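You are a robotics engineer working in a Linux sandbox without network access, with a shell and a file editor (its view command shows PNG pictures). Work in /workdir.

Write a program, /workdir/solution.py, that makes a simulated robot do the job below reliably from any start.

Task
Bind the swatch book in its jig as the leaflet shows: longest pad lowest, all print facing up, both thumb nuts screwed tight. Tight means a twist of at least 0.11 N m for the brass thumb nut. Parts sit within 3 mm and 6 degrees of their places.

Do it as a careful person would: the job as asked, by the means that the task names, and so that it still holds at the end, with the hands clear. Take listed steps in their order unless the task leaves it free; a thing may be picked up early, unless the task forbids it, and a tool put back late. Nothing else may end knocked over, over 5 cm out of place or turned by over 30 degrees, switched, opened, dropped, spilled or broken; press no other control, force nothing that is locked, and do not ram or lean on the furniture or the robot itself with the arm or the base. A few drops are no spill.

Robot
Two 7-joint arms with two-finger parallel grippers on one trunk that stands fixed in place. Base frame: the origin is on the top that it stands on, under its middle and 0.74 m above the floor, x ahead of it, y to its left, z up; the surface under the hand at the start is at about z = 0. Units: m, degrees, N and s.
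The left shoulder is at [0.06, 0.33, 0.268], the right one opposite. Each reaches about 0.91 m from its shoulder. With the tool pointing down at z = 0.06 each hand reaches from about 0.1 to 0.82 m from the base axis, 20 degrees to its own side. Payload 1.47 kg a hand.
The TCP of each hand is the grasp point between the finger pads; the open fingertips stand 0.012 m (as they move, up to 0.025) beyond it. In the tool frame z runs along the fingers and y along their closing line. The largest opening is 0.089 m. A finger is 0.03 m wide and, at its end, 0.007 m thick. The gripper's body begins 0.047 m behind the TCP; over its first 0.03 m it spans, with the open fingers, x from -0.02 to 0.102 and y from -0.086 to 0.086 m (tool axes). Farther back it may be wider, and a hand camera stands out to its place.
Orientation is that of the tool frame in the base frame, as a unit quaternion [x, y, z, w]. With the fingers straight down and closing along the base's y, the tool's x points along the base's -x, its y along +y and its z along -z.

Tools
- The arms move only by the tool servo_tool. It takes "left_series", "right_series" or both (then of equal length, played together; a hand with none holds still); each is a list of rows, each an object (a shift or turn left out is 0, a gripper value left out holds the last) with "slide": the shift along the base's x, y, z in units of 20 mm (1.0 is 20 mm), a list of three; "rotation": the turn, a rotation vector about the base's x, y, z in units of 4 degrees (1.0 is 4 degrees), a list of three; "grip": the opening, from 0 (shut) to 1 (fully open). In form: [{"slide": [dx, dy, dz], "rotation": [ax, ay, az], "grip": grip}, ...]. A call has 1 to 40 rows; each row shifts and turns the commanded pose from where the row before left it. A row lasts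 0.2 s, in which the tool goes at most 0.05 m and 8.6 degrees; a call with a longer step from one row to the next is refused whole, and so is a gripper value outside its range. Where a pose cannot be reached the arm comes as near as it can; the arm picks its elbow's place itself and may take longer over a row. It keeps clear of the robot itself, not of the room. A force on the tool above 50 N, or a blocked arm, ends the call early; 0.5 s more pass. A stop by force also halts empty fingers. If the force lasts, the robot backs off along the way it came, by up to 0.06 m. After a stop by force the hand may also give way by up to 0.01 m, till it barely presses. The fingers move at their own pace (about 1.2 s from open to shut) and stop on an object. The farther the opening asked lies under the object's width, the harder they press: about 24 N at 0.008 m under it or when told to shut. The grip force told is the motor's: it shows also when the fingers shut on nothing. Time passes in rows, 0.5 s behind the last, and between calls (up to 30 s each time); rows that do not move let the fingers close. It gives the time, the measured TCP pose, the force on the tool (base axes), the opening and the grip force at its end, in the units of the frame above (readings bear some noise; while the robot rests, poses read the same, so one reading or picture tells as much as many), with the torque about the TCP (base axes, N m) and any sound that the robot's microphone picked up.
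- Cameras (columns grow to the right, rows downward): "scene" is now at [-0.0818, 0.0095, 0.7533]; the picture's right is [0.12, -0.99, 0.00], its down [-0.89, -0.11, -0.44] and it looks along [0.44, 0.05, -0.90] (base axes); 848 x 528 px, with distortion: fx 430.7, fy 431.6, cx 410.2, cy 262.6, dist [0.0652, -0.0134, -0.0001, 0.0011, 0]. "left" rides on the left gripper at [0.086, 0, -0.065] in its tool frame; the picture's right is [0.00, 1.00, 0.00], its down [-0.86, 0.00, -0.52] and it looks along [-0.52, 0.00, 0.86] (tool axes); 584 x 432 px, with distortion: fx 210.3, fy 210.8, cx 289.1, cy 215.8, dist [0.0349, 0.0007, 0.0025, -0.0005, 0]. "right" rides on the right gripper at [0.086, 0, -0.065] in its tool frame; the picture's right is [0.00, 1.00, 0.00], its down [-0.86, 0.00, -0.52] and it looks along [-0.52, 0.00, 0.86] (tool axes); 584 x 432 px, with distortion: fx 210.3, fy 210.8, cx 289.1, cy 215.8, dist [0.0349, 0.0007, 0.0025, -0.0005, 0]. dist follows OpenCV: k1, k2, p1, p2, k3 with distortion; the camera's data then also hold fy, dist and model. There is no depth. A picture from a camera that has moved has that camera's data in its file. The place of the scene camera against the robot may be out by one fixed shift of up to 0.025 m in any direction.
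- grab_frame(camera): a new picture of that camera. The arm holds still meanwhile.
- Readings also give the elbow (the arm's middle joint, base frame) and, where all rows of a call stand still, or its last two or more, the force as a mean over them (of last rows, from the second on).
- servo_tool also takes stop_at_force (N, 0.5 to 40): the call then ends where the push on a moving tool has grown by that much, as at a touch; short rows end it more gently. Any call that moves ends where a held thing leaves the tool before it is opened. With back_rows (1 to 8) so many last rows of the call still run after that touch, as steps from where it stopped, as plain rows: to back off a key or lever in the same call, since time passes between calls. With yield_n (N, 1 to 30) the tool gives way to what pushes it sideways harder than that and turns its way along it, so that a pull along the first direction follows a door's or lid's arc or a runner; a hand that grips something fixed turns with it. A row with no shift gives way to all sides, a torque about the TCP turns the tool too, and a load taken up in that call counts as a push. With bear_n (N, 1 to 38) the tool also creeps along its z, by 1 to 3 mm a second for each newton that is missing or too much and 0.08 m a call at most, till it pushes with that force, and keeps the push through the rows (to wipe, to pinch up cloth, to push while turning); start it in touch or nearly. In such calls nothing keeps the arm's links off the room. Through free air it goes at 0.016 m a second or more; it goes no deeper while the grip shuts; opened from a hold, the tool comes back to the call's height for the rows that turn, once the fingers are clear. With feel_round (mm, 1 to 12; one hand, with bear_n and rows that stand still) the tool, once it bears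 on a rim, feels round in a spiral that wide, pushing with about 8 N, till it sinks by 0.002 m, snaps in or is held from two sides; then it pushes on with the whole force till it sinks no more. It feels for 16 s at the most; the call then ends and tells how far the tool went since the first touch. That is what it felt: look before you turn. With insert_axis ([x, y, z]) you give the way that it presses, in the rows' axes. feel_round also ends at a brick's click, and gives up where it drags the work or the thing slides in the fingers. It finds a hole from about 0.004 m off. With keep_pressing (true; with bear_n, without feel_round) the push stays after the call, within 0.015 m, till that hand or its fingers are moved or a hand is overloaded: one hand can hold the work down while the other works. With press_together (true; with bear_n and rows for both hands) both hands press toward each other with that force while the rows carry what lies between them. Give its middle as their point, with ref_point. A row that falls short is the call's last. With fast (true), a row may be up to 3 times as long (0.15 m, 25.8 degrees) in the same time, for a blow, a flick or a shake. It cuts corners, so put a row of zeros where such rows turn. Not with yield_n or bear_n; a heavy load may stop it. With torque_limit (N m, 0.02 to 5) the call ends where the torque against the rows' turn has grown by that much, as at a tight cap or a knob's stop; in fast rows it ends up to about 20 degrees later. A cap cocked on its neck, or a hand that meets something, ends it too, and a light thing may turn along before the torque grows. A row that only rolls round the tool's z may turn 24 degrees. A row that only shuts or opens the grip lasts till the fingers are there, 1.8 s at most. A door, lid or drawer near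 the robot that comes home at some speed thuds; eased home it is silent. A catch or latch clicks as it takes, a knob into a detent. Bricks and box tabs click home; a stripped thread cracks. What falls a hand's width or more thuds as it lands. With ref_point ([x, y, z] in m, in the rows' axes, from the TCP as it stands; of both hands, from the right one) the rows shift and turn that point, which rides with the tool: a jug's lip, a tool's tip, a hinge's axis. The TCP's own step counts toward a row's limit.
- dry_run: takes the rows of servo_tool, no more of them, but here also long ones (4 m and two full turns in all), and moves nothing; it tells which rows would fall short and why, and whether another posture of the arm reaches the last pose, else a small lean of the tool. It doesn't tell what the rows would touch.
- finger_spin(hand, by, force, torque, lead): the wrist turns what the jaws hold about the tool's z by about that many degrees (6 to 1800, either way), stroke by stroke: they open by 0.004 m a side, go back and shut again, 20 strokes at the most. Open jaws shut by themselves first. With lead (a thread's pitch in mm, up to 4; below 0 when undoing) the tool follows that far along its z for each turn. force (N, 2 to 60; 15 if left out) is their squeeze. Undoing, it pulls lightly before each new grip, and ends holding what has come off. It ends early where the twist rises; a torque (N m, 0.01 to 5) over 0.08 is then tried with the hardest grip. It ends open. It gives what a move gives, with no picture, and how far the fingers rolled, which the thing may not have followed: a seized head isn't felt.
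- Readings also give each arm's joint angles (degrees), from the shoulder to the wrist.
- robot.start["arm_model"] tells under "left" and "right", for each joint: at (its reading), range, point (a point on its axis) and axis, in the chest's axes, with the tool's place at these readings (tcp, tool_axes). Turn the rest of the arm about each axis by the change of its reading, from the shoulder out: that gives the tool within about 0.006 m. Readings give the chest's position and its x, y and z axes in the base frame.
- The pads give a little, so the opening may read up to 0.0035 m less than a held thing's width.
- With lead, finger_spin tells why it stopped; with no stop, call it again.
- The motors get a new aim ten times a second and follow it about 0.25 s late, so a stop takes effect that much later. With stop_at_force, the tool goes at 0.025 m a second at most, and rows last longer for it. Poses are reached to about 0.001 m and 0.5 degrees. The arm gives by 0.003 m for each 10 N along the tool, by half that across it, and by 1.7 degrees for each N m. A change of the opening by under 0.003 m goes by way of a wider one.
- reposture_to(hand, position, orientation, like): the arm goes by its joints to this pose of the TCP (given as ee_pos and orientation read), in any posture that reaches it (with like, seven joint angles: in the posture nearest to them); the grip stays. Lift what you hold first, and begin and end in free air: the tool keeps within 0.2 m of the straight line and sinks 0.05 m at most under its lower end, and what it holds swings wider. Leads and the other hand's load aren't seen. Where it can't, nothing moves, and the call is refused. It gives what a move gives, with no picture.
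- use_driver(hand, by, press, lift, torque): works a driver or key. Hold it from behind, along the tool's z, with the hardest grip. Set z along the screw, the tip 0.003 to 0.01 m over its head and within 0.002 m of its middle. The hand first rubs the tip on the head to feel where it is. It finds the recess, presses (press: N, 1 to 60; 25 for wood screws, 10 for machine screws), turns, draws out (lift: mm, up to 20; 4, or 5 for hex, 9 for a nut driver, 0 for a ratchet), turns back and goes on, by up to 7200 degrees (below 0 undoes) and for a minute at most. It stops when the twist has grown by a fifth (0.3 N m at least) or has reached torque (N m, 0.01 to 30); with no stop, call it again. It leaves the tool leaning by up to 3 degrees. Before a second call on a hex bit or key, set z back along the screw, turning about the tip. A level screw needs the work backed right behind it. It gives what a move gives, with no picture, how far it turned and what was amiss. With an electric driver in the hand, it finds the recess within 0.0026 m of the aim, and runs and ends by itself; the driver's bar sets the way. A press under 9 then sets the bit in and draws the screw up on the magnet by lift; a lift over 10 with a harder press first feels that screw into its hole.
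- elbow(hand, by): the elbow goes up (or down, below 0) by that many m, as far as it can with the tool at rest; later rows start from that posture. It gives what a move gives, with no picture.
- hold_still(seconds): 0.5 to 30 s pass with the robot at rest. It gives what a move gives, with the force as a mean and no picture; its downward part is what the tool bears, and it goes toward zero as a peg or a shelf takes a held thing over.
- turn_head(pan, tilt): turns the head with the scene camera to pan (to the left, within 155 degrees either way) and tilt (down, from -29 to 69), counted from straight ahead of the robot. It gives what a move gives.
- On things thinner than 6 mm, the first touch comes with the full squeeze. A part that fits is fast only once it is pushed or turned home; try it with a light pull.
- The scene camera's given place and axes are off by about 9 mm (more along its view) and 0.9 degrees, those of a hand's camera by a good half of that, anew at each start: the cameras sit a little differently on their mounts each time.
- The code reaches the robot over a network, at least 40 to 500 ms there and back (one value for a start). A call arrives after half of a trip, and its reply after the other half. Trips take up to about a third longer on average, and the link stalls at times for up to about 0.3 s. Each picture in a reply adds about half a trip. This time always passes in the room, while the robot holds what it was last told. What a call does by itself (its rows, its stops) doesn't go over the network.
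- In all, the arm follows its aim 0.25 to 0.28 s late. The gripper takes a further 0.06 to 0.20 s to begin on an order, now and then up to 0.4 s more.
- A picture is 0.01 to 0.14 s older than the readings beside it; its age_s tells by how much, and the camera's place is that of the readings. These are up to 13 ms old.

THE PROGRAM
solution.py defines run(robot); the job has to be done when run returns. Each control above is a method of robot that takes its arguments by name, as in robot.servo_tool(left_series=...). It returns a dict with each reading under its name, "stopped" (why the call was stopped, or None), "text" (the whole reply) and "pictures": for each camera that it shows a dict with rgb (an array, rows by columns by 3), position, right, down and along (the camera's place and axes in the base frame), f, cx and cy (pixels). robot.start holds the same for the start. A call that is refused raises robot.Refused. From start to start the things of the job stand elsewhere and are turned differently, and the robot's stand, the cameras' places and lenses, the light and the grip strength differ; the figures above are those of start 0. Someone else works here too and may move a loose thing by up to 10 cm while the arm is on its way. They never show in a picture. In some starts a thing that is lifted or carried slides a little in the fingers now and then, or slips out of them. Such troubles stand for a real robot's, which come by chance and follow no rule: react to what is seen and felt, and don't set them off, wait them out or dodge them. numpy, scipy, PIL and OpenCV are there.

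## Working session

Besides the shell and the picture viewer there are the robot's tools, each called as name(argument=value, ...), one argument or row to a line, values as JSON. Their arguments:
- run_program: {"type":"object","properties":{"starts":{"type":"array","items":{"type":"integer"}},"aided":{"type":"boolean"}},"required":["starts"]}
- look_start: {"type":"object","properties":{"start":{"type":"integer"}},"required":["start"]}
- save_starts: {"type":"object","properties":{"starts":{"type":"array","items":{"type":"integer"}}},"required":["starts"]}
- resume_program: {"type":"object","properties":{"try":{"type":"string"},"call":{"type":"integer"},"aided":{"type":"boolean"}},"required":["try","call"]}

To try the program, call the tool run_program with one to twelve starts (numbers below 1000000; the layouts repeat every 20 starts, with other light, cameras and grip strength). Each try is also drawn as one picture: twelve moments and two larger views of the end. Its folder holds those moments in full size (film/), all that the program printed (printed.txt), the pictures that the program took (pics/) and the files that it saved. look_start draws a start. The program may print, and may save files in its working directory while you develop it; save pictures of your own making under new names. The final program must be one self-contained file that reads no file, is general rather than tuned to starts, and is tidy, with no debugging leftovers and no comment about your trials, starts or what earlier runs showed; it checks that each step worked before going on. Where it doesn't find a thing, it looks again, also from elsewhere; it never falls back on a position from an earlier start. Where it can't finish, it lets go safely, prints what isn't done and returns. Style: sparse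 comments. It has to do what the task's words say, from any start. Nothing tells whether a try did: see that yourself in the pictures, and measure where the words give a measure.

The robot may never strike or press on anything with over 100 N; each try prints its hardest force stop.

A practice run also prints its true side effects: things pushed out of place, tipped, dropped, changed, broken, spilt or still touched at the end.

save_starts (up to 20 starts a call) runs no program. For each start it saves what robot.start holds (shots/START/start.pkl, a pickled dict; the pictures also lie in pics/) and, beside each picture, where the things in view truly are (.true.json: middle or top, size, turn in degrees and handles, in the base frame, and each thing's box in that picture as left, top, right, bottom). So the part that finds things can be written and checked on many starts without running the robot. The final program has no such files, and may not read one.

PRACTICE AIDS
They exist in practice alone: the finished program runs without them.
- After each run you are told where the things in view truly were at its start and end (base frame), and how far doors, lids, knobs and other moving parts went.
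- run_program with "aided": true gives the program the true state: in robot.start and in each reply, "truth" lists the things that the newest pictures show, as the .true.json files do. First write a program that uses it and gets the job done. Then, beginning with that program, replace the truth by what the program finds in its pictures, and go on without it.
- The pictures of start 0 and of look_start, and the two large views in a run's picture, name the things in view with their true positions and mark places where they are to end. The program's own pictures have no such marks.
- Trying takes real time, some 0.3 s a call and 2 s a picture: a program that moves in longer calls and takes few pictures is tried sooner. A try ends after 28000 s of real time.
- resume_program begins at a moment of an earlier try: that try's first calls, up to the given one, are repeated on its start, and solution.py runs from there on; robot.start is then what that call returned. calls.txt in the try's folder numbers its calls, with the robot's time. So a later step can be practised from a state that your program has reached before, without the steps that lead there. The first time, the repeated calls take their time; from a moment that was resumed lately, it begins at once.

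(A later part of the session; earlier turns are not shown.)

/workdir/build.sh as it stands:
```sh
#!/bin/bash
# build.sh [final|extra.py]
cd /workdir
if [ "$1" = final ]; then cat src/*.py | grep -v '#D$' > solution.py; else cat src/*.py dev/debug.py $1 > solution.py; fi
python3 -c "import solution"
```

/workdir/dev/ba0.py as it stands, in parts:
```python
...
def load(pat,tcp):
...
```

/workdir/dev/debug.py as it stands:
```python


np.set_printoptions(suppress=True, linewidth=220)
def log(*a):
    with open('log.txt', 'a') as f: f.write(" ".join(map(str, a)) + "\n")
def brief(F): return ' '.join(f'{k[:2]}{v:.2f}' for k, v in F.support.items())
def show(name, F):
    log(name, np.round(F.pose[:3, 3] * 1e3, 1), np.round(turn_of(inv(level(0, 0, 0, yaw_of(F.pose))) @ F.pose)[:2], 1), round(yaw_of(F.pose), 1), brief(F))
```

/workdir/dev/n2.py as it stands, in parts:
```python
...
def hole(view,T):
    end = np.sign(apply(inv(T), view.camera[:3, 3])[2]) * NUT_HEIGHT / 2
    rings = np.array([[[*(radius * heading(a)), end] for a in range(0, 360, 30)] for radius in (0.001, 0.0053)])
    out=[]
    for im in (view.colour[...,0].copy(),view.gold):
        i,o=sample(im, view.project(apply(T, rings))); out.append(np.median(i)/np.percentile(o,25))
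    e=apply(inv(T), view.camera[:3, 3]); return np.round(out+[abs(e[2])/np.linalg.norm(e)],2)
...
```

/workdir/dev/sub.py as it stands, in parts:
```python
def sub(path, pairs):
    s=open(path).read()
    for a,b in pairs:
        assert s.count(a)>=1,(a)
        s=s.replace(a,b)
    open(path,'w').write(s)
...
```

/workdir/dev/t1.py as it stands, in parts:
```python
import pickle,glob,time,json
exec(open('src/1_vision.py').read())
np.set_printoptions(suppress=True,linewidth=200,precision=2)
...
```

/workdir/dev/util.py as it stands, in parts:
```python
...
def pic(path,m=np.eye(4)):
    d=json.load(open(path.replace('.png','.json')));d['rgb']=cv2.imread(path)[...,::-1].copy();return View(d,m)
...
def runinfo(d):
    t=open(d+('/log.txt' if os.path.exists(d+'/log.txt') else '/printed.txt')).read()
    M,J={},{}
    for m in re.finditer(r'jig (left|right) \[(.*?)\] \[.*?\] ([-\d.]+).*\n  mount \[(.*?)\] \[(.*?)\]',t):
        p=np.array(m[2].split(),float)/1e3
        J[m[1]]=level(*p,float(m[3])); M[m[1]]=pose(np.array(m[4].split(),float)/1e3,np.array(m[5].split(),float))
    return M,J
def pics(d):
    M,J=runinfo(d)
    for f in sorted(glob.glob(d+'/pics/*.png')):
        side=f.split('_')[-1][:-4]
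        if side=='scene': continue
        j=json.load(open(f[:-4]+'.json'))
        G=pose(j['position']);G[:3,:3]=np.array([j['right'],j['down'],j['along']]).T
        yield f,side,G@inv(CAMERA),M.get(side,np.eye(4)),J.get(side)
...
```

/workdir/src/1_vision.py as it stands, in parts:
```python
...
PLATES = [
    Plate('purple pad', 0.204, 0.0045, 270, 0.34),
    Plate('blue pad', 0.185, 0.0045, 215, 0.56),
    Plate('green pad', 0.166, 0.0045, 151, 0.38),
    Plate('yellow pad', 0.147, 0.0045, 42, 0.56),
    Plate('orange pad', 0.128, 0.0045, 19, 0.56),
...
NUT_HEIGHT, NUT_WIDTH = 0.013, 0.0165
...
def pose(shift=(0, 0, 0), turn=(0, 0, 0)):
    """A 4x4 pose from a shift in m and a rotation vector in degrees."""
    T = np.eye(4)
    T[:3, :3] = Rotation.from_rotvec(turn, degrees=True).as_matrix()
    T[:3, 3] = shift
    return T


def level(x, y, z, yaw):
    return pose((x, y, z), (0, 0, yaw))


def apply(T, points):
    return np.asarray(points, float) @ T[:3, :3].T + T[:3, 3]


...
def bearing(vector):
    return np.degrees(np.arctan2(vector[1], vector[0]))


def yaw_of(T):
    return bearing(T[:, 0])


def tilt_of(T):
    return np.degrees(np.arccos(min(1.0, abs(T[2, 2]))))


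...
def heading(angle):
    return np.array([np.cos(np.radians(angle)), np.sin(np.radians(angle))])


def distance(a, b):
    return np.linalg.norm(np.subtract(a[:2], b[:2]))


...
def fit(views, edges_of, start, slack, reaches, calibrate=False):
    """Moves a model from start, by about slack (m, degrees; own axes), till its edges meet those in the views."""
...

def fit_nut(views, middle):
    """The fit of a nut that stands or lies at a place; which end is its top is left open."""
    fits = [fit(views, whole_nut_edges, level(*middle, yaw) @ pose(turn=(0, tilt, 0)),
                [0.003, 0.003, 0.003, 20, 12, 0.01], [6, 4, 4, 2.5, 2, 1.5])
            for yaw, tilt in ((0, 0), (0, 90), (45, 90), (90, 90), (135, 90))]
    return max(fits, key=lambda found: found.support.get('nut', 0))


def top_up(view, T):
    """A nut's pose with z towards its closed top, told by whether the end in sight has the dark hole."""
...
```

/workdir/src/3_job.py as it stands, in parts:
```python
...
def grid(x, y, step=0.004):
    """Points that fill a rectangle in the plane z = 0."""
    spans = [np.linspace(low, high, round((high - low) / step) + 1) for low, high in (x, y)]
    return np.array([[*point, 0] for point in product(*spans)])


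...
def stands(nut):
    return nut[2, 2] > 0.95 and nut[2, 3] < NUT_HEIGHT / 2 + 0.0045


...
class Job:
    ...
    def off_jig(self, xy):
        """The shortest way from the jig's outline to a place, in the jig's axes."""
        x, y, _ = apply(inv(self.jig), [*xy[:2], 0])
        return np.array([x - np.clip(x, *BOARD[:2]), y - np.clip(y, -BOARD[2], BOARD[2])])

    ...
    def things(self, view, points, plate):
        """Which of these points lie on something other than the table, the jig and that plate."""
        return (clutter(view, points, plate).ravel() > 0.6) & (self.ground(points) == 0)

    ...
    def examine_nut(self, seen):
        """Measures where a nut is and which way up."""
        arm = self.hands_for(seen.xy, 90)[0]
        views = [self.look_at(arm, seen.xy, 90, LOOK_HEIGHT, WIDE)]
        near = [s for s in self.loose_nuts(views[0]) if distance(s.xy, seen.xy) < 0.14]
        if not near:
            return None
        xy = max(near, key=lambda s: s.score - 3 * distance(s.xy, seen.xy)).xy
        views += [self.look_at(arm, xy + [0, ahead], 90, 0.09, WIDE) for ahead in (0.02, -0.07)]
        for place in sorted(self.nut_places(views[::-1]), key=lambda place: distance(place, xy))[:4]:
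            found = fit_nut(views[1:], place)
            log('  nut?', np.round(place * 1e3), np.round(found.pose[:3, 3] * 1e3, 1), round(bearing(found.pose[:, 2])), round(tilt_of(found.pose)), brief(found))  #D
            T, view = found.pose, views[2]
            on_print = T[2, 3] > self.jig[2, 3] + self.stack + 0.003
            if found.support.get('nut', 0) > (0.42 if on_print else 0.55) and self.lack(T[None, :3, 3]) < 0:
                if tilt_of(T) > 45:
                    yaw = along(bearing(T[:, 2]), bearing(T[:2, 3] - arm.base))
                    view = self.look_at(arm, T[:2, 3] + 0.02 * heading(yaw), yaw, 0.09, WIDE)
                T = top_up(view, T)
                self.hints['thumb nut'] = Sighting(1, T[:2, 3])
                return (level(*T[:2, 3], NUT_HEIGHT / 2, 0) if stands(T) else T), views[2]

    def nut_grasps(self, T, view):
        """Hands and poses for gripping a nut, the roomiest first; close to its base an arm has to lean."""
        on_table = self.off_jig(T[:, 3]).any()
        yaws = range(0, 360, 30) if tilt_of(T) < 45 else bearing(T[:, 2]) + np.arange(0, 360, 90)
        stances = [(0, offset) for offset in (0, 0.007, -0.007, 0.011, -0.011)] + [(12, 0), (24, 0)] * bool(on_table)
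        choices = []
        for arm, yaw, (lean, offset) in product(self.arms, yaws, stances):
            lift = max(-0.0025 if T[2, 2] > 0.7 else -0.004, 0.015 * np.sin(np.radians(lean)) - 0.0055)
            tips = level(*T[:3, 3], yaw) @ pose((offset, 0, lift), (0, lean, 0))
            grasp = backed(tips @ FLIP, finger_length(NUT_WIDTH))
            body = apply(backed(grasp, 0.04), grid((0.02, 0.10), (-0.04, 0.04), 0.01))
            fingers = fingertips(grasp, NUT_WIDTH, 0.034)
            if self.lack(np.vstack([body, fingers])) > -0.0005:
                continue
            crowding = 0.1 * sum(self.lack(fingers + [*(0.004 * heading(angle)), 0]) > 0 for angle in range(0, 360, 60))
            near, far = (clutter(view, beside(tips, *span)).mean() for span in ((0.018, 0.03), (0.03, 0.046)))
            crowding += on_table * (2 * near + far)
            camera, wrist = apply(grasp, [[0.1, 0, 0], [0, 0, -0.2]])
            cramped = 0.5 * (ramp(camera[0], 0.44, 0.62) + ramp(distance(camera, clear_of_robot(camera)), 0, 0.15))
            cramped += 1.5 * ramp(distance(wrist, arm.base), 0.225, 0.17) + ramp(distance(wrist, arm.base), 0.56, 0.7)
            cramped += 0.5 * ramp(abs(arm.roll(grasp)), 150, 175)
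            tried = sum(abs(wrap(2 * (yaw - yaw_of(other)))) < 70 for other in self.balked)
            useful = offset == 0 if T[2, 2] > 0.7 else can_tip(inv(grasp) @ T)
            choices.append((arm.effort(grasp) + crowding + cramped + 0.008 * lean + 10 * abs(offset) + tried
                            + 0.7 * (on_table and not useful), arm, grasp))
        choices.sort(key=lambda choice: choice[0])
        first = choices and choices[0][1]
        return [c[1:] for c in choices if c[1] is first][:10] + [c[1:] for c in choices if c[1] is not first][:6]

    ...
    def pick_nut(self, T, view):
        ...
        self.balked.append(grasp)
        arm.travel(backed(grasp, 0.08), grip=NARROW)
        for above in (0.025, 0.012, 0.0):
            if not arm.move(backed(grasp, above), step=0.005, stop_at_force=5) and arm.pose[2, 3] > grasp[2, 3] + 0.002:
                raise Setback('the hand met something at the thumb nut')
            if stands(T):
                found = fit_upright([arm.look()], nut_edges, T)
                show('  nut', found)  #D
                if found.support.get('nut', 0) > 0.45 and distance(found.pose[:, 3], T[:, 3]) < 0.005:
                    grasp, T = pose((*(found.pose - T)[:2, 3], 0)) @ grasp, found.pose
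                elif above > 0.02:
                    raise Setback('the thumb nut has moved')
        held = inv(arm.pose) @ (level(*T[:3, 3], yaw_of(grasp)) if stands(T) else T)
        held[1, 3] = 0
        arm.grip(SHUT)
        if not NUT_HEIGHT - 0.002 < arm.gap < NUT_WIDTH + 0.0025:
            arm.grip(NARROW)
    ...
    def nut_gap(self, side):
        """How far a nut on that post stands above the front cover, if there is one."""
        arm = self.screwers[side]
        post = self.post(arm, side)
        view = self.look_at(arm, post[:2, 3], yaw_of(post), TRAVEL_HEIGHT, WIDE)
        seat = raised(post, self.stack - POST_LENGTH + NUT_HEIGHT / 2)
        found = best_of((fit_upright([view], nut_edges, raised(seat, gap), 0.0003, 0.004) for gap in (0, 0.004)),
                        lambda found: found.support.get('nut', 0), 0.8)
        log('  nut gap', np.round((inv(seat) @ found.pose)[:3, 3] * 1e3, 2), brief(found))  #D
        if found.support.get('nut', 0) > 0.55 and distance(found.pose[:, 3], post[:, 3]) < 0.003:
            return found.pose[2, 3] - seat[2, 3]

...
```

```bash
cd /workdir; cat dev/t13.py; cat dev/sub.py; cat dev/util.py; cat dev/nutchaos.py; cat dev/nuts.sh; ls runs | tail -15; grep -n "thumb nut\|nut?\|SETBACK\|set down\|put\|nut grasp" runs/041_start34/log.txt | head -80
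```

```text
exec(open('dev/util.py').read())
d='runs/041_start34'; M,J=runinfo(d)
vs=[pic(f'{d}/pics/{n}_right.png',M['right']) for n in (325,327)]
place=np.array([0.380,-0.156,0.010])
for a in range(0,360,45):
    t=time.time(); F=fit_nut(vs,place+[*(0.0075*heading(a)),0]); print(a,np.round(F.pose[:3,3]*1e3,1),round(bearing(F.pose[:,2])),round(tilt_of(F.pose)),brief(F),round(time.time()-t,2))
def sub(path, pairs):
    s=open(path).read()
    for a,b in pairs:
        assert s.count(a)>=1,(a)
        s=s.replace(a,b)
    open(path,'w').write(s)
def between(path, a, b, new):
    s=open(path).read()
    i=s.index(a); j=s.index(b,i) if b else len(s)
    open(path,'w').write(s[:i]+new+s[j:])
import json,sys,glob,os,time,pickle
sys.path.insert(0,'/workdir/dev')
from mont import mont
for _f in sorted(glob.glob('/workdir/src/*.py')): exec(open(_f).read())
exec(open("/workdir/dev/debug.py").read()); log=print
np.set_printoptions(suppress=True,linewidth=200,precision=2)
def pic(path,m=np.eye(4)):
    d=json.load(open(path.replace('.png','.json')));d['rgb']=cv2.imread(path)[...,::-1].copy();return View(d,m)
def drawfit(v,edges,T,sc=2,box=None):
    im=cv2.resize(v.rgb[...,::-1].copy(),None,fx=sc,fy=sc,interpolation=cv2.INTER_CUBIC)
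    for e in edges:
        for p,q,f in zip(v.project(apply(T,e.points)),e.pixels,e.found):
            cv2.circle(im,tuple(np.round((p+.5)*sc-.5).astype(int).tolist()),0 if sc<4 else 1,(0,255,0),-1)
            if f: cv2.circle(im,tuple(np.round((q+.5)*sc-.5).astype(int).tolist()),0 if sc<4 else 1,(0,0,255),-1)
    if box is not None: im=im[box[1]*sc:box[3]*sc,box[0]*sc:box[2]*sc]
    return im
import re
def runinfo(d):
    t=open(d+('/log.txt' if os.path.exists(d+'/log.txt') else '/printed.txt')).read()
    M,J={},{}
    for m in re.finditer(r'jig (left|right) \[(.*?)\] \[.*?\] ([-\d.]+).*\n  mount \[(.*?)\] \[(.*?)\]',t):
        p=np.array(m[2].split(),float)/1e3
        J[m[1]]=level(*p,float(m[3])); M[m[1]]=pose(np.array(m[4].split(),float)/1e3,np.array(m[5].split(),float))
    return M,J
def pics(d):
    M,J=runinfo(d)
    for f in sorted(glob.glob(d+'/pics/*.png')):
        side=f.split('_')[-1][:-4]
        if side=='scene': continue
        j=json.load(open(f[:-4]+'.json'))
        G=pose(j['position']);G[:3,:3]=np.array([j['right'],j['down'],j['along']]).T
        yield f,side,G@inv(CAMERA),M.get(side,np.eye(4)),J.get(side)
def callof(d,n):
    """call number of picture n"""
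    ps=[int(os.path.basename(f)[:3]) for f in sorted(glob.glob(d+'/pics/*.png')) if not os.path.basename(f).startswith('000')]
    cs=[l.split() for l in open(d+'/calls.txt') if 'grab_frame' in l]
    return cs[ps.index(n)][:2]


def truth_of(robot, side, word):
    t = robot.grab_frame(camera=side).get('truth') or []
    t = t['things'] if isinstance(t, dict) and 'things' in t else t
    return [(x['centre'], x['yaw'], x['tilt']) for x in t if word in x['name']]


class Chaos(Job):
    DROPS = 5
    def put_nut(self, side):
        n = self.drops.get(side, 0)
        if n >= self.DROPS:
            return Job.put_nut(self, side)
        arm, held = self.take_nut()
        self.drops[side] = n + 1
        rng = self.rng
        target = self.post(arm, side) @ pose((-0.012, 0, 0.02 + NUT_HEIGHT / 2)) @ inv(held)
        way = arm.route(target, self.carrying_height)
        k = rng.integers(max(1, len(way) - 5), len(way) + 1)
        a, b = way[k - 2] if k > 1 else arm.aim, way[k - 1]
        arm.move(*way[:k - 1], pose((a - b)[:3, 3] * rng.random()) @ b, step=0.02)
        self.check_hold(arm, 'thumb nut', NUT_WIDTH)
        v = (b - a)[:2, 3] / (np.linalg.norm((b - a)[:2, 3]) + 1e-6) * rng.uniform(0, 0.8)
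        arm.note(self.robot.servo_tool(**{arm.side + '_series': [{'grip': NARROW, 'slide': [*v, 0.01]}, {'slide': [*v, 0.01]}, {'slide': [*v, 0.01]}, {}]}))
        self.carried = None
        self.hints['thumb nut'] = Sighting(1, arm.pose[:2, 3], yaw_of(arm.pose))
        arm.rise(0.14, grip=WIDE); self.robot.hold_still(seconds=1)
        t = truth_of(self.robot, arm.side, 'nut')
        log('DROP', n, [(np.round(np.array(c) * 1e3).astype(int).tolist(), np.round((inv(self.jig) @ [*c, 1])[:2] * 1e3).astype(int).tolist(), y, ti) for c, y, ti in t])
        raise Setback('')

    def attempt(self, step, *a, tries=9):
        return Job.attempt(self, step, *a, tries=tries + 6)

    def tighten(self, side):
        self.tight.add(side)


def run(robot):
    global print
    print = lambda *a: a[0] == 'Setback: ' or __import__('builtins').print(*a)
    job = Chaos(robot)
    job.drops = {}
    job.rng = np.random.default_rng(int(abs(robot.start['pictures']['scene']['position'][0]) * 1e7))
    job.run()
#!/bin/bash
sed -n '/^thumb nut lap/,$p' $1/log.txt | grep -E "DROP|SETBACK the|nut\?|nut grasp|hole|set down|slide|^  put|dry|thumb nut lap|depth" | sed -E 's/ +/ /g; s/\[ /[/g; s/ \]/]/g; s/^ dry.*/ dry/; s/thumb nut lap ([0-9]).*/lap\1/; s/ nut\? \[[^]]*\]/ ?/; s/nut grasp/G/; s/\.([] ])/\1/g; s/^ put (\[[^]]*\]).*/ put \1/' | cut -c1-130 | awk '/DROP/{printf "\n"} {printf "%s |", $0}' | cut -c1-${2:-900}; echo
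037_start25
038_start10
038_start23
039_start10
040_start10
041_start26
041_start27
041_start28
041_start29
041_start30
041_start31
041_start32
041_start33
041_start34
041_start35
84:SETBACK the orange pad slipped out of the fingers
90:SETBACK the orange pad was not gripped
135:thumb nut lap 0 0.62 [ 0.454 -0.17 ] 0
136:  nut? [ 456. -172.   11.] [ 456.2 -172.5    9.6] 75 1 nu0.75
138:  nut grasp right 120 0 0.0 [ 0.  0. -1.]
143:SETBACK the thumb nut slipped out of the fingers
145:thumb nut lap 0 1 [ 0.328 -0.154] 90
146:  nut? [ 380. -156.   10.] [ 376.5 -155.3    9.2] 40 82 nu0.44
147:  nut? [ 293. -251.   40.] [ 291.6 -250.2   40.3] 142 89 nu0.29
148:thumb nut lap 0 0.62 [ 0.454 -0.17 ] 0
150:  nut? [ 381. -156.   10.] [ 376.5 -156.     7.2] 126 84 nu0.38
151:thumb nut lap 0 0.6 [ 0.387 -0.153] 0
152:  nut? [ 380. -156.   10.] [ 375.9 -156.8    6.8] 44 88 nu0.36
153:thumb nut lap 0 0.57 [ 0.481 -0.201] 0
154:  nut? [ 381. -156.   10.] [ 379.  -157.8    8.9] -7 87 nu0.39
155:thumb nut lap 1 0.68 [ 0.402 -0.182] 0
156:  nut? [ 380. -156.   11.] [ 376.1 -157.    12.9] 159 18 nu0.46
157:thumb nut lap 1 0.37 [ 0.352 -0.3  ] 0
158:thumb nut lap 1 0.28 [ 0.632 -0.302] 0
159:thumb nut lap 1 0.23 [ 0.592 -0.279] 0
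160:  nut? [ 375. -156.    6.] [ 374.6 -157.1    5.8] 122 87 nu0.47
161:thumb nut lap 2 0.66 [ 0.402 -0.182] 0
162:  nut? [ 380. -156.   10.] [ 376.2 -158.4    9.4] 143 73 nu0.46
163:  nut? [ 324. -260.   32.] [ 323.8 -258.4   31. ] 1 87 nu0.48
164:thumb nut lap 2 0.37 [ 0.352 -0.3  ] 0
165:thumb nut lap 2 0.28 [ 0.632 -0.302] 0
166:thumb nut lap 3 0.69 [ 0.402 -0.182] 0
167:  nut? [ 380. -156.   11.] [ 379.6 -157.9   10.2] -15 87 nu0.38
168:thumb nut lap 3 0.53 [ 0.315 -0.265] 0
170:  nut? [ 380. -156.   10.] [ 379.6 -157.9    9.9] -12 80 nu0.43
171:thumb nut lap 3 0.52 [ 0.352 -0.299] 0
172:thumb nut lap 3 0.37 [ 0.565 -0.424] 0
173:thumb nut lap 4 0.79 [ 0.381 -0.156] 0
174:  nut? [ 381. -156.   10.] [ 379.2 -155.4   12.1] 88 86 nu0.33
175:thumb nut lap 4 0.42 [ 0.352 -0.299] 0
176:thumb nut lap 4 0.33 [ 0.587 -0.258] 0
177:  nut? [ 377. -157.    9.] [ 374.1 -157.2   10.3] -3 87 nu0.89
179:  nut grasp right -3 0 -7.0 [ 1.  -0.   0.1]
180:  set down [ 0.449 -0.204  0.028] 87 60 0.22
181:  put [-0.1 -0.4  1. ] [-15.7, 25.0, 7.6, 136.1, 72.2, 60.8, -157.6]
182:thumb nut lap 0 1 [ 0.45  -0.188] 0
183:  nut? [ 453. -169.   11.] [ 453.8 -169.1    8.8] 138 1 nu0.87
185:  nut grasp right 120 0 0.0 [ 0.  0. -1.]
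196:thumb nut lap 0 0.79 [ 0.381 -0.156] 0
197:  nut? [ 373. -156.   10.] [ 372.5 -156.4    8.8] -2 89 nu0.86
199:  nut grasp right -2 0 -7.0 [ 1. -0.  0.]
200:  set down [ 0.419 -0.173  0.029] 88 60 0.15
202:SETBACK the thumb nut slipped out of the fingers
203:thumb nut lap 0 1 [ 0.383 -0.156] 7
204:  nut? [ 371. -153.   11.] [ 371.  -153.     9.1] 0 89 nu0.85
206:  nut grasp right 0 0 -7.0 [ 1.  0. -0.]
207:  set down [ 0.42  -0.168  0.029] 90 60 0.17
208:  put [ 1.3 -0.1  1.1] [-15.6, 22.8, 12.9, 140.8, 75.4, 58.0, -159.6]
209:thumb nut lap 0 1 [ 0.42  -0.153] 0
210:  nut? [ 420. -156.    9.] [ 420.5 -155.7    8.4] 63 2 nu0.99
212:  nut grasp right -90 0 -7.0 [0. 0. 1.]
213:  set down [ 0.42  -0.222  0.029] 90 60 0.22
215:SETBACK the thumb nut slipped out of the fingers
216:thumb nut lap 0 1 [ 0.421 -0.183] -29
217:  nut? [ 402. -190.   11.] [ 402.9 -190.7    8.6] 53 81 nu0.86
219:  nut grasp right 53 0 -7.0 [1.  0.  0.1]
220:  set down [ 0.448 -0.188  0.027] 83 60 0.21
221:  put [-0.4  0.3 -0.7] [-32.0, 26.4, 27.0, 139.3, 74.9, 50.7, -157.5]
222:thumb nut lap 0 1 [ 0.45  -0.174] 0
223:  nut? [ 448. -175.   11.] [ 448.7 -175.8    8.4] 159 2 nu0.80
225:  nut grasp right 120 0 0.0 [ 0.  0. -1.]
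```

```bash
cd /workdir; cp -r src src_v4; python3 - <<'E'
import sys; sys.path.insert(0,'dev')
from sub import sub
sub('src/1_vision.py', [('''def fit_nut(views, middle):
    """The fit of a nut that stands or lies at a place; which end is its top is left open."""
    fits = [fit(views, whole_nut_edges, level(*middle, yaw) @ pose(turn=(0, tilt, 0)),
                [0.003, 0.003, 0.003, 20, 12, 0.01], [6, 4, 4, 2.5, 2, 1.5])
            for yaw, tilt in ((0, 0), (0, 90), (45, 90), (90, 90), (135, 90))]
    return max(fits, key=lambda found: found.support.get('nut', 0))
''','''def nut_support(found):
    return found.support.get('nut', 0)


def fit_nut(views, middle):
    """The fit of a nut that stands or lies at a place; which end is its top is left open."""
    fits = [fit(views, whole_nut_edges, level(*middle, yaw) @ pose(turn=(0, tilt, 0)),
                [0.003, 0.003, 0.003, 20, 12, 0.01], [6, 4, 4, 2.5, 2, 1.5])
            for yaw, tilt in ((0, 0), (0, 90), (45, 90), (90, 90), (135, 90))]
    return max(fits, key=nut_support)


def fit_one_of_two(views, middle):
    """Two nuts that touch on the table show as one patch; this fits either of them."""
    fits = [fit_nut(views, np.r_[middle[:2] + 0.0075 * heading(angle), NUT_WIDTH / 2]) for angle in range(0, 360, 45)]
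    return max(fits, key=lambda found: nut_support(found) - (found.pose[2, 3] > 0.011))
''')])
E
cat > dev/t13.py <<'E'
exec(open('dev/util.py').read())
d='runs/041_start34'; M,J=runinfo(d)
fs=sorted(glob.glob(d+'/pics/*_right.png'))
ns=[int(os.path.basename(f)[:3]) for f in fs]
P={int(os.path.basename(f)[:3]):(G) for f,side,G,m,j in pics(d) if side=='right'}
sel=[n for n in ns if n>=315 and abs(P[n][2,3]-0.09)<0.004 and abs(yaw_of(P[n])-90)<3 and distance(P[n][:,3],(0.38,-0.18))<0.07]
print([(n,np.round(P[n][:2,3]*1e3)) for n in sel])
place=np.array([0.380,-0.156,0.010])
for a,b in zip(sel[::2],sel[1::2]):
    vs=[pic(f'{d}/pics/{n}_right.png',M['right']) for n in (a,b)]
    t=time.time(); F=fit_one_of_two(vs,place); print(a,b,np.round(F.pose[:3,3]*1e3,1),round(bearing(F.pose[:,2])),round(tilt_of(F.pose)),brief(F),round(time.time()-t,2))
E
python3 dev/t13.py
```

```text
[(323, array([ 382., -137.])), (325, array([ 381., -225.])), (329, array([ 376., -138.])), (332, array([ 374., -230.])), (336, array([ 380., -138.])), (338, array([ 381., -229.])), (342, array([ 375., -138.])), (344, array([ 379., -226.])), (358, array([ 382., -137.])), (360, array([ 379., -228.])), (391, array([ 381., -137.])), (393, array([ 382., -229.])), (416, array([ 380., -136.])), (418, array([ 380., -228.])), (422, array([ 382., -136.])), (424, array([ 381., -227.])), (447, array([ 381., -137.])), (449, array([ 381., -228.])), (506, array([ 371., -136.])), (509, array([ 373., -227.])), (524, array([ 372., -135.])), (526, array([ 370., -226.])), (544, array([ 421., -135.])), (546, array([ 423., -226.])), (560, array([ 402., -172.]))]
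323 325 [ 389.  -155.5    6.4] 80 12 nu0.93 1.68
329 332 [ 389.2 -155.4    6.8] 90 8 nu0.92 1.68
336 338 [ 389.1 -155.     7.5] 17 2 nu0.93 1.91
342 344 [ 389.2 -155.4    6.6] 84 9 nu0.90 2.39
358 360 [ 389.  -155.3    6.7] 87 11 nu0.91 2.37
391 393 [ 389.  -155.3    7.2] 75 10 nu0.95 2.38
416 418 [ 389.1 -155.2    7.3] 76 10 nu0.96 2.4
422 424 [ 388.9 -155.3    6.6] 86 12 nu0.93 2.36
447 449 [ 389.  -155.4    6.7] 77 11 nu0.93 2.38
506 509 [ 372.5 -156.5    8.7] -2 89 nu0.87 2.41
524 526 [ 371.  -153.1    8.9] 0 89 nu0.92 2.37
544 546 [ 368.4 -158.     9.8] -1 88 nu0.18 2.37
```

```bash
cd /workdir; python3 - <<'E'
import sys; sys.path.insert(0,'dev')
from sub import sub
sub('src/3_job.py', [
('''            found = fit_nut(views[1:], place)
''','''            found = fit_nut(views[1:], place)
            if nut_support(found) < 0.6 and place[2] < 0.016 and self.off_jig(place).any():
                found = max(found, fit_one_of_two(views[1:], place), key=lambda one: nut_support(one) - 0.15 * (one is not found))
'''),
("if found.support.get('nut', 0) > (0.42","if nut_support(found) > (0.42"),
("if found.support.get('nut', 0) > 0.45","if nut_support(found) > 0.45"),
("""                        lambda found: found.support.get('nut', 0), 0.8)""","""                        nut_support, 0.8)"""),
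("if found.support.get('nut', 0) > 0.55","if nut_support(found) > 0.55"),
('''            crowding += on_table * (2 * near + far)
''','''            jaws = apply(tips, grid((-0.016, 0.016), (-0.004, 0.004)))
            shared = self.things(view, jaws[np.linalg.norm(jaws - T[:3, 3], axis=1) > 0.0135], None).any()
            crowding += on_table * (2 * near + far + 1.5 * shared)
'''),
])
sub('src/3_job.py', [
('''                found = max(found, fit_one_of_two(views[1:], place), key=lambda one: nut_support(one) - 0.15 * (one is not found))
''','''                either = fit_one_of_two(views[1:], place)
                found = either if nut_support(either) > 0.7 else found
''')])
E
cat > dev/t14.py <<'E'
exec(open('dev/util.py').read())
d='runs/041_start34'; M,J=runinfo(d)
class R: start=pickle.load(open(glob.glob('shots/*/start.pkl')[0],'rb'))
R.start.setdefault('stopped',None); R.start.setdefault('text','')
job=Job(R); job.jigs={a:J[a.side] for a in job.arms}; job.bound=list(PLATES)
for a,b in ((323,325),(506,509)):
    vs=[pic(f'{d}/pics/{n}_right.png',M['right']) for n in (a,b)]
    F=fit_one_of_two(vs,np.array([0.380,-0.156,0.010])); T=top_up(vs[1],F.pose)
    T=level(*T[:2, 3], NUT_HEIGHT / 2, 0) if stands(T) else T
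    print(np.round(T[:3,3]*1e3), T[:3,2])
    t=time.time()
    for arm,g in job.nut_grasps(T,vs[1])[:6]: print('  ',arm.side,round(yaw_of(g)),round(tilt_of(g)),np.round((inv(g)@T)[0,3]*1e3))
    print(time.time()-t)
E
python3 dev/t14.py; python3 - <<'E'
import cv2
im=cv2.imread('/workdir/runs/041_start34/pics/325_right.png'); cv2.imwrite('/workdir/v/a.png',cv2.resize(im[0:260,160:420],None,fx=3,fy=3,interpolation=cv2.INTER_CUBIC))
E
```

```text
  hole [1.23, 1.4]
[ 389. -155.    6.] [0. 0. 1.]
   right 60 24 0.0
   right -60 24 0.0
   right 90 0 0.0
   right -90 0 0.0
   right 60 0 -0.0
   right 120 0 -0.0
0.2363896369934082
  hole [1.0, 1.39]
[ 373. -156.    9.] [-1.    0.03  0.01]
   right 178 0 7.0
   right 178 0 11.0
   right -2 0 -7.0
   right -2 0 -11.0
   right -2 12 -0.0
   right -2 24 0.0
0.051514387130737305
```

View /workdir/v/a.png

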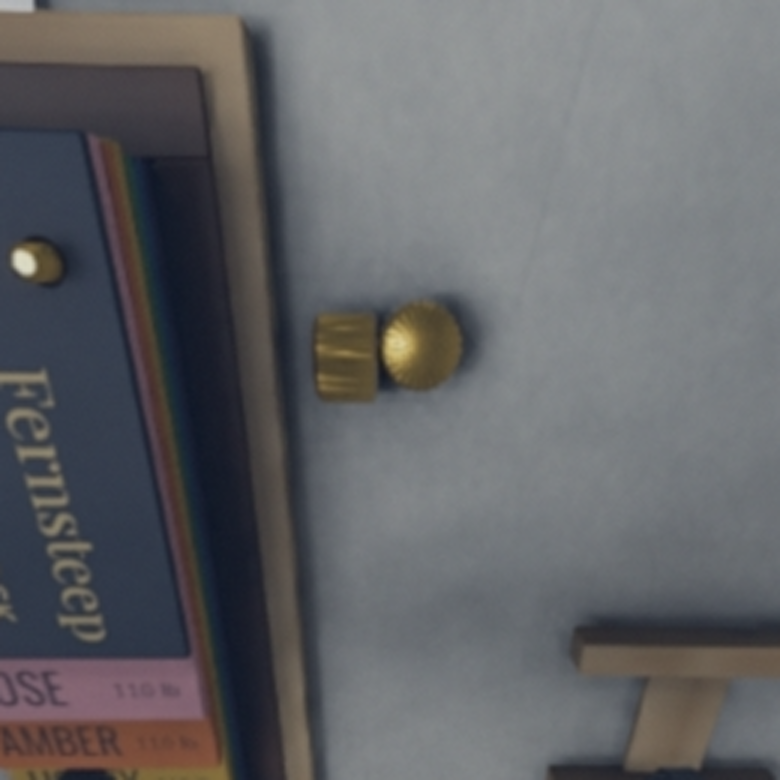

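```bash
cd /workdir; python3 - <<'E'
import sys; sys.path.insert(0,'dev')
from sub import sub
sub('src/3_job.py', [
('''            jaws = apply(tips, grid((-0.016, 0.016), (-0.004, 0.004)))
            shared = self.things(view, jaws[np.linalg.norm(jaws - T[:3, 3], axis=1) > 0.0135], None).any()
''','''            jaws = apply(level(*tips[:3, 3], yaw), grid((-0.015, 0.015), (-0.024, 0.024), 0.003))
            shared = self.things(view, jaws[np.linalg.norm(jaws - T[:3, 3], axis=1) > 0.0135], None).sum() > 2
''')])
E
python3 dev/t14.py
cat > dev/t15.py <<'E'
exec(open('dev/util.py').read())
# does the neighbour check fire for nuts at their start places?
class R: start=pickle.load(open(glob.glob('shots/*/start.pkl')[0],'rb'))
R.start.setdefault('stopped',None); R.start.setdefault('text','')
for d in sorted(glob.glob('runs/041_*')+glob.glob('runs/037_*')):
    M,J=runinfo(d); job=Job(R); job.jigs={a:J[a.side] for a in job.arms}; job.bound=list(PLATES)
    t=open(d+'/log.txt').read()
    nuts=[np.array(m[1].split(),float)/1e3 for m in re.finditer(r'nut\? \[.*?\] \[(.*?)\] \S+ (\d+) nu0\.[6-9].*\n  hole.*\n(?:    dry.*\n)*  nut grasp',t) if int(m[2])<15]
    out=[]
    for n in nuts:
        c=[(f,side,G,m) for f,side,G,m,j in pics(d) if abs(G[2,3]-0.09)<0.004 and abs(yaw_of(G)-90)<3 and distance(G[:,3],n[:2]+[0,-0.07])<0.008]
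        if not c: out.append('-'); continue
        f,side,G,m=c[0]; v=pic(f,m); T=level(*n[:2],NUT_HEIGHT/2,0)
        cnt=[]
        for yaw in range(0,180,30):
            jaws=apply(level(*n[:2],0.004,yaw),grid((-0.015, 0.015), (-0.024, 0.024), 0.003))
            cnt.append(int(job.things(v, jaws[np.linalg.norm(jaws - T[:3, 3], axis=1) > 0.0135], None).sum()))
        out.append(cnt)
    print(d,out)
E
python3 dev/t15.py
```

```text
  hole [1.23, 1.4]
[ 389. -155.    6.] [0. 0. 1.]
   right 150 0 11.0
   right 180 0 7.0
   right 30 0 -7.0
   right 0 0 -7.0
   right 180 0 11.0
   right -30 0 -11.0
0.5428769588470459
  hole [1.0, 1.39]
[ 373. -156.    9.] [-1.    0.03  0.01]
   right 178 0 7.0
   right 178 0 11.0
   right -2 0 -7.0
   right -2 0 -11.0
   right -2 12 -0.0
   right -2 24 0.0
0.052353858947753906
runs/037_start20 [[0, 0, 0, 0, 0, 0], [0, 0, 0, 0, 0, 0]]
runs/037_start21 [[0, 0, 0, 0, 0, 0], [0, 0, 0, 0, 0, 0]]
runs/037_start22 [[0, 0, 0, 0, 0, 0]]
runs/037_start23 [[0, 0, 0, 0, 0, 0], [0, 0, 0, 0, 0, 0]]
runs/037_start24 [[0, 0, 0, 0, 0, 0], '-']
runs/037_start25 [[0, 0, 0, 0, 0, 0]]
runs/041_start26 ['-', [0, 0, 0, 0, 0, 0]]
runs/041_start27 [[0, 0, 0, 0, 0, 0], [0, 0, 0, 0, 0, 0]]
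runs/041_start28 ['-', '-']
runs/041_start29 ['-', [0, 0, 0, 0, 0, 0]]
runs/041_start30 [[0, 0, 0, 0, 0, 0], '-']
runs/041_start31 [[0, 0, 0, 0, 0, 0], [0, 0, 0, 0, 0, 0]]
runs/041_start32 [[0, 0, 0, 0, 0, 0], [0, 0, 0, 0, 0, 0]]
runs/041_start33 [[0, 0, 0, 0, 0, 0], [0, 0, 0, 0, 0, 0]]
runs/041_start34 [[0, 0, 0, 0, 0, 0], [1, 0, 0, 1, 0, 0], [0, 0, 0, 0, 0, 0], [5, 5, 4, 5, 5, 4]]
runs/041_start35 [[0, 0, 0, 0, 0, 0], [0, 0, 0, 0, 0, 0]]
```

```bash
cd /workdir; ./build.sh; awk 'length>120 && !/#D$/ {print FILENAME": "FNR}' src/*.py
```

```text
(no output)
```

run_program(
  starts=[36,37,38,39,40,41,42,43],
)

```text
start 36: the program ran to its end; ended at 824 s after 379 calls; force stops 0; side effects: none; picture: runs/042_start36/film.png
truly, at the start (base frame, m): purple card pad middle [0.361, -0.387, 0.014], turned -86.0 degrees; blue card pad middle [0.396, 0.219, 0.014], turned -78.0 degrees; green card pad middle [0.22, 0.181, 0.014], turned -78.0 degrees; yellow card pad middle [0.451, -0.381, 0.014], turned -86.0 degrees; orange card pad middle [0.308, 0.2, 0.014], turned -78.0 degrees; pink card pad middle [0.272, -0.394, 0.014], turned -86.0 degrees; front cover middle [0.442, -0.075, 0.014], turned -118.0 degrees; brass thumb nut middle [0.124, -0.008, 0.007], turned -81.0 degrees; brass thumb nut middle [0.409, -0.2, 0.007], turned 115.0 degrees; card rest middle [0.361, -0.387, 0.006], turned -86.0 degrees; card rest middle [0.308, 0.2, 0.006], turned -78.0 degrees; leaflet middle [0.63, -0.209, 0.133], turned -85.0 degrees; back cover middle [0.31, -0.08, 0.028], turned -90.0 degrees; cover rest middle [0.442, -0.075, 0.006], turned -118.0 degrees
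truly, at the end (base frame, m): purple card pad middle [0.311, -0.077, 0.013], turned -90.0 degrees; blue card pad middle [0.311, -0.067, 0.018], turned -90.0 degrees; green card pad middle [0.31, -0.058, 0.022], turned -90.0 degrees; yellow card pad middle [0.31, -0.048, 0.027], turned -90.0 degrees; orange card pad middle [0.31, -0.038, 0.031], turned -90.0 degrees; pink card pad middle [0.31, -0.029, 0.036], turned -90.0 degrees; front cover middle [0.31, -0.019, 0.039], turned -90.0 degrees; brass thumb nut middle [0.291, 0.009, 0.047], turned 71.0 degrees; brass thumb nut middle [0.329, 0.01, 0.047], turned 95.0 degrees; card rest middle [0.361, -0.387, 0.006], turned -86.0 degrees
Setback: the blue pad slipped out of the fingers
Setback: the yellow pad slipped out of the fingers
Setback: the pink pad slipped out of the fingers
The swatch book is bound and both thumb nuts are tight.

start 37: the program ran to its end; ended at 892 s after 425 calls; force stops 0; side effects: none; picture: runs/042_start37/film.png
truly, at the start (base frame, m): purple card pad middle [0.285, -0.298, 0.014], turned -97.0 degrees; blue card pad middle [0.478, 0.273, 0.014], turned -110.0 degrees; green card pad middle [0.309, 0.336, 0.014], turned -110.0 degrees; yellow card pad middle [0.374, -0.308, 0.014], turned -97.0 degrees; orange card pad middle [0.394, 0.305, 0.014], turned -110.0 degrees; pink card pad middle [0.196, -0.287, 0.014], turned -97.0 degrees; front cover middle [0.466, 0.013, 0.014], turned -74.0 degrees; brass thumb nut middle [0.164, 0.162, 0.007], turned 98.0 degrees; brass thumb nut middle [0.476, 0.126, 0.007], turned 139.0 degrees; back cover middle [0.31, 0.02, 0.028], turned -90.0 degrees; cover rest middle [0.466, 0.013, 0.006], turned -74.0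 degrees; leaflet middle [0.65, -0.013, 0.133], turned -90.0 degrees; card rest middle [0.394, 0.305, 0.006], turned -110.0 degrees; card rest middle [0.285, -0.298, 0.006], turned -97.0 degrees
truly, at the end (base frame, m): purple card pad middle [0.311, 0.024, 0.013], turned -89.0 degrees; blue card pad middle [0.31, 0.033, 0.018], turned -90.0 degrees; green card pad middle [0.31, 0.042, 0.022], turned -90.0 degrees; yellow card pad middle [0.31, 0.052, 0.027], turned -90.0 degrees; orange card pad middle [0.31, 0.061, 0.031], turned -90.0 degrees; pink card pad middle [0.31, 0.071, 0.036], turned -90.0 degrees; front cover middle [0.31, 0.08, 0.039], turned -90.0 degrees; brass thumb nut middle [0.291, 0.109, 0.047], turned 168.0 degrees; brass thumb nut middle [0.329, 0.11, 0.047], turned -34.0 degrees
Setback: the purple pad slipped out of the fingers
Setback: the purple pad slipped out of the fingers
Setback: the yellow pad slipped out of the fingers
Setback: the yellow pad was not gripped
Setback: the orange pad slipped out of the fingers
Setback: the orange pad slipped out of the fingers
Setback: the pink pad slipped out of the fingers
The swatch book is bound and both thumb nuts are tight.

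start 38: the program ran to its end; ended at 807 s after 342 calls; force stops 0; side effects: none; picture: runs/042_start38/film.png
truly, at the start (base frame, m): purple card pad middle [0.254, -0.351, 0.014], turned -88.0 degrees; blue card pad middle [0.369, 0.304, 0.014], turned -86.0 degrees; green card pad middle [0.189, 0.29, 0.014], turned -86.0 degrees; yellow card pad middle [0.344, -0.348, 0.014], turned -88.0 degrees; orange card pad middle [0.279, 0.297, 0.014], turned -86.0 degrees; pink card pad middle [0.164, -0.355, 0.014], turned -88.0 degrees; front cover middle [0.437, -0.044, 0.014], turned -58.0 degrees; brass thumb nut middle [0.189, -0.051, 0.007], turned 110.0 degrees; brass thumb nut middle [0.55, 0.178, 0.007], turned 166.0 degrees; card rest middle [0.279, 0.297, 0.006], turned -86.0 degrees; cover board carton middle [0.7, 0.41, 0.045], turned -88.0 degrees; cover rest middle [0.437, -0.044, 0.006], turned -58.0 degrees; back cover middle [0.31, -0.03, 0.028], turned -90.0 degrees; leaflet middle [0.647, -0.12, 0.133], turned -93.0 degrees; card rest middle [0.254, -0.351, 0.006], turned -88.0 degrees
truly, at the end (base frame, m): purple card pad middle [0.31, -0.026, 0.013], turned -90.0 degrees; blue card pad middle [0.311, -0.017, 0.018], turned -90.0 degrees; green card pad middle [0.311, -0.008, 0.022], turned -90.0 degrees; yellow card pad middle [0.31, 0.002, 0.027], turned -90.0 degrees; orange card pad middle [0.311, 0.012, 0.031], turned -90.0 degrees; pink card pad middle [0.31, 0.021, 0.036], turned -90.0 degrees; front cover middle [0.31, 0.031, 0.039], turned -90.0 degrees; brass thumb nut middle [0.33, 0.059, 0.047], turned 114.0 degrees; brass thumb nut middle [0.292, 0.059, 0.047], turned 20.0 degrees; card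 rest middle [0.254, -0.352, 0.006], turned -88.0 degrees
The swatch book is bound and both thumb nuts are tight.

start 39: the program ran to its end; ended at 781 s after 306 calls; force stops 0; side effects: none; picture: runs/042_start39/film.png
truly, at the start (base frame, m): purple card pad middle [0.319, -0.344, 0.014], turned -57.0 degrees; blue card pad middle [0.445, 0.267, 0.014], turned -108.0 degrees; green card pad middle [0.274, 0.323, 0.014], turned -108.0 degrees; yellow card pad middle [0.395, -0.295, 0.014], turned -57.0 degrees; orange card pad middle [0.359, 0.295, 0.014], turned -108.0 degrees; pink card pad middle [0.244, -0.393, 0.014], turned -57.0 degrees; front cover middle [0.457, -0.12, 0.014], turned -108.0 degrees; brass thumb nut middle [0.619, 0.231, 0.007], turned -20.0 degrees; brass thumb nut middle [0.404, 0.001, 0.007], turned 170.0 degrees; leaflet middle [0.615, -0.13, 0.133], turned -90.0 degrees; cover rest middle [0.457, -0.12, 0.006], turned -108.0 degrees; card rest middle [0.359, 0.295, 0.006], turned -108.0 degrees; card rest middle [0.319, -0.344, 0.006], turned -57.0 degrees; back cover middle [0.31, -0.03, 0.028], turned -90.0 degrees; cover board carton middle [0.7, 0.41, 0.045], turned -88.0 degrees
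truly, at the end (base frame, m): purple card pad middle [0.311, -0.026, 0.013], turned -90.0 degrees; blue card pad middle [0.311, -0.017, 0.018], turned -90.0 degrees; green card pad middle [0.311, -0.007, 0.022], turned -90.0 degrees; yellow card pad middle [0.311, 0.002, 0.027], turned -90.0 degrees; orange card pad middle [0.311, 0.012, 0.031], turned -90.0 degrees; pink card pad middle [0.311, 0.021, 0.036], turned -90.0 degrees; front cover middle [0.311, 0.031, 0.039], turned -90.0 degrees; brass thumb nut middle [0.291, 0.059, 0.047], turned 168.0 degrees; brass thumb nut middle [0.329, 0.06, 0.047], turned -36.0 degrees; card rest middle [0.319, -0.344, 0.006], turned -57.0 degrees
The swatch book is bound and both thumb nuts are tight.

start 40: the program ran to its end; ended at 806 s after 330 calls; force stops 0; side effects: none; picture: runs/042_start40/film.png
truly, at the start (base frame, m): purple card pad middle [0.244, -0.213, 0.014], turned -71.0 degrees; blue card pad middle [0.421, 0.391, 0.014], turned -99.0 degrees; green card pad middle [0.244, 0.421, 0.014], turned -99.0 degrees; yellow card pad middle [0.329, -0.184, 0.014], turned -71.0 degrees; orange card pad middle [0.332, 0.406, 0.014], turned -99.0 degrees; pink card pad middle [0.159, -0.243, 0.014], turned -71.0 degrees; front cover middle [0.428, 0.129, 0.014], turned -90.0 degrees; brass thumb nut middle [0.304, 0.303, 0.007], turned -125.0 degrees; brass thumb nut middle [0.464, -0.026, 0.007], turned -40.0 degrees; leaflet middle [0.663, 0.054, 0.133], turned -87.0 degrees; card rest middle [0.332, 0.406, 0.006], turned -99.0 degrees; cover rest middle [0.428, 0.129, 0.006], turned -90.0 degrees; back cover middle [0.31, 0.07, 0.028], turned -90.0 degrees
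truly, at the end (base frame, m): purple card pad middle [0.31, 0.074, 0.013], turned -90.0 degrees; blue card pad middle [0.31, 0.083, 0.018], turned -90.0 degrees; green card pad middle [0.31, 0.093, 0.022], turned -90.0 degrees; yellow card pad middle [0.31, 0.102, 0.027], turned -90.0 degrees; orange card pad middle [0.31, 0.111, 0.031], turned -90.0 degrees; pink card pad middle [0.31, 0.121, 0.036], turned -90.0 degrees; front cover middle [0.31, 0.131, 0.039], turned -90.0 degrees; brass thumb nut middle [0.291, 0.16, 0.047], turned -58.0 degrees; brass thumb nut middle [0.329, 0.16, 0.047], turned -91.0 degrees; card rest middle [0.332, 0.406, 0.006], turned -99.0 degrees
The swatch book is bound and both thumb nuts are tight.

start 41: the program ran to its end; ended at 823 s after 346 calls; force stops 0; side effects: none; picture: runs/042_start41/film.png
truly, at the start (base frame, m): purple card pad middle [0.295, -0.314, 0.014], turned -100.0 degrees; blue card pad middle [0.37, 0.271, 0.014], turned -99.0 degrees; green card pad middle [0.192, 0.298, 0.014], turned -99.0 degrees; yellow card pad middle [0.384, -0.329, 0.014], turned -100.0 degrees; orange card pad middle [0.281, 0.285, 0.014], turned -99.0 degrees; pink card pad middle [0.206, -0.299, 0.014], turned -100.0 degrees; front cover middle [0.404, -0.02, 0.014], turned -116.0 degrees; brass thumb nut middle [0.192, 0.039, 0.007], turned 143.0 degrees; brass thumb nut middle [0.36, 0.439, 0.007], turned 137.0 degrees; leaflet middle [0.6, -0.038, 0.133], turned -88.0 degrees; cover rest middle [0.404, -0.02, 0.006], turned -116.0 degrees; cover board carton middle [0.65, 0.46, 0.045], turned -88.0 degrees; back cover middle [0.26, 0.02, 0.028], turned -90.0 degrees; card rest middle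 [0.281, 0.285, 0.006], turned -99.0 degrees; card rest middle [0.295, -0.314, 0.006], turned -100.0 degrees
truly, at the end (base frame, m): purple card pad middle [0.26, 0.023, 0.013], turned -90.0 degrees; blue card pad middle [0.26, 0.033, 0.018], turned -90.0 degrees; green card pad middle [0.26, 0.042, 0.022], turned -90.0 degrees; yellow card pad middle [0.26, 0.052, 0.027], turned -90.0 degrees; orange card pad middle [0.26, 0.061, 0.031], turned -90.0 degrees; pink card pad middle [0.26, 0.07, 0.036], turned -90.0 degrees; front cover middle [0.26, 0.08, 0.039], turned -90.0 degrees; brass thumb nut middle [0.241, 0.109, 0.047], turned -152.0 degrees; brass thumb nut middle [0.279, 0.109, 0.047], turned 141.0 degrees
The swatch book is bound and both thumb nuts are tight.

start 42: the program ran to its end; ended at 893 s after 365 calls; force stops 0; side effects: none; picture: runs/042_start42/film.png
truly, at the start (base frame, m): purple card pad middle [0.355, -0.357, 0.014], turned -119.0 degrees; blue card pad middle [0.453, 0.114, 0.014], turned -118.0 degrees; green card pad middle [0.295, 0.199, 0.014], turned -118.0 degrees; yellow card pad middle [0.433, -0.401, 0.014], turned -119.0 degrees; orange card pad middle [0.374, 0.156, 0.014], turned -118.0 degrees; pink card pad middle [0.276, -0.313, 0.014], turned -119.0 degrees; front cover middle [0.46, -0.109, 0.014], turned -60.0 degrees; brass thumb nut middle [0.186, 0.012, 0.007], turned -76.0 degrees; brass thumb nut middle [0.152, -0.099, 0.007], turned 150.0 degrees; card rest middle [0.374, 0.156, 0.006], turned -118.0 degrees; card rest middle [0.355, -0.357, 0.006], turned -119.0 degrees; cover rest middle [0.46, -0.109, 0.006], turned -60.0 degrees; back cover middle [0.31, -0.08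, 0.028], turned -90.0 degrees; leaflet middle [0.662, -0.17, 0.133], turned -89.0 degrees; cover board carton middle [0.7, 0.36, 0.045], turned -88.0 degrees
truly, at the end (base frame, m): purple card pad middle [0.312, -0.077, 0.013], turned -89.0 degrees; blue card pad middle [0.312, -0.067, 0.018], turned -89.0 degrees; green card pad middle [0.312, -0.057, 0.022], turned -89.0 degrees; yellow card pad middle [0.312, -0.048, 0.027], turned -89.0 degrees; orange card pad middle [0.312, -0.039, 0.031], turned -89.0 degrees; pink card pad middle [0.312, -0.029, 0.036], turned -89.0 degrees; front cover middle [0.311, -0.019, 0.039], turned -89.0 degrees; brass thumb nut middle [0.292, 0.009, 0.047], turned 40.0 degrees; brass thumb nut middle [0.33, 0.009, 0.047], turned -139.0 degrees; card rest middle [0.355, -0.357, 0.006], turned -119.0 degrees
Setback: the green pad slipped out of the fingers
Setback: the thumb nut has moved
The swatch book is bound and both thumb nuts are tight.

start 43: the program ran to its end; ended at 881 s after 365 calls; force stops 0; side effects: none; picture: runs/042_start43/film.png
truly, at the start (base frame, m): purple card pad middle [0.245, -0.181, 0.014], turned -89.0 degrees; blue card pad middle [0.376, 0.302, 0.014], turned -93.0 degrees; green card pad middle [0.196, 0.31, 0.014], turned -93.0 degrees; yellow card pad middle [0.335, -0.18, 0.014], turned -89.0 degrees; orange card pad middle [0.286, 0.306, 0.014], turned -93.0 degrees; pink card pad middle [0.155, -0.181, 0.014], turned -89.0 degrees; front cover middle [0.467, -0.01, 0.014], turned -64.0 degrees; brass thumb nut middle [0.438, 0.09, 0.007], turned -78.0 degrees; brass thumb nut middle [0.502, 0.127, 0.007], turned -31.0 degrees; cover rest middle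 [0.467, -0.01, 0.006], turned -64.0 degrees; leaflet middle [0.668, 0.147, 0.133], turned -90.0 degrees; back cover middle [0.31, 0.07, 0.028], turned -90.0 degrees; card rest middle [0.286, 0.306, 0.006], turned -93.0 degrees; cover board carton middle [0.7, 0.51, 0.045], turned -88.0 degrees; card rest middle [0.245, -0.181, 0.006], turned -89.0 degrees
truly, at the end (base frame, m): purple card pad middle [0.31, 0.074, 0.013], turned -90.0 degrees; blue card pad middle [0.31, 0.083, 0.018], turned -90.0 degrees; green card pad middle [0.31, 0.093, 0.022], turned -90.0 degrees; yellow card pad middle [0.31, 0.102, 0.027], turned -90.0 degrees; orange card pad middle [0.31, 0.112, 0.031], turned -90.0 degrees; pink card pad middle [0.31, 0.121, 0.036], turned -90.0 degrees; front cover middle [0.31, 0.131, 0.039], turned -90.0 degrees; brass thumb nut middle [0.291, 0.16, 0.047], turned 140.0 degrees; brass thumb nut middle [0.329, 0.16, 0.047], turned -174.0 degrees
Setback: the green pad slipped out of the fingers
Setback: the yellow pad slipped out of the fingers
Setback: the yellow pad slipped out of the fingers
The swatch book is bound and both thumb nuts are tight.
```

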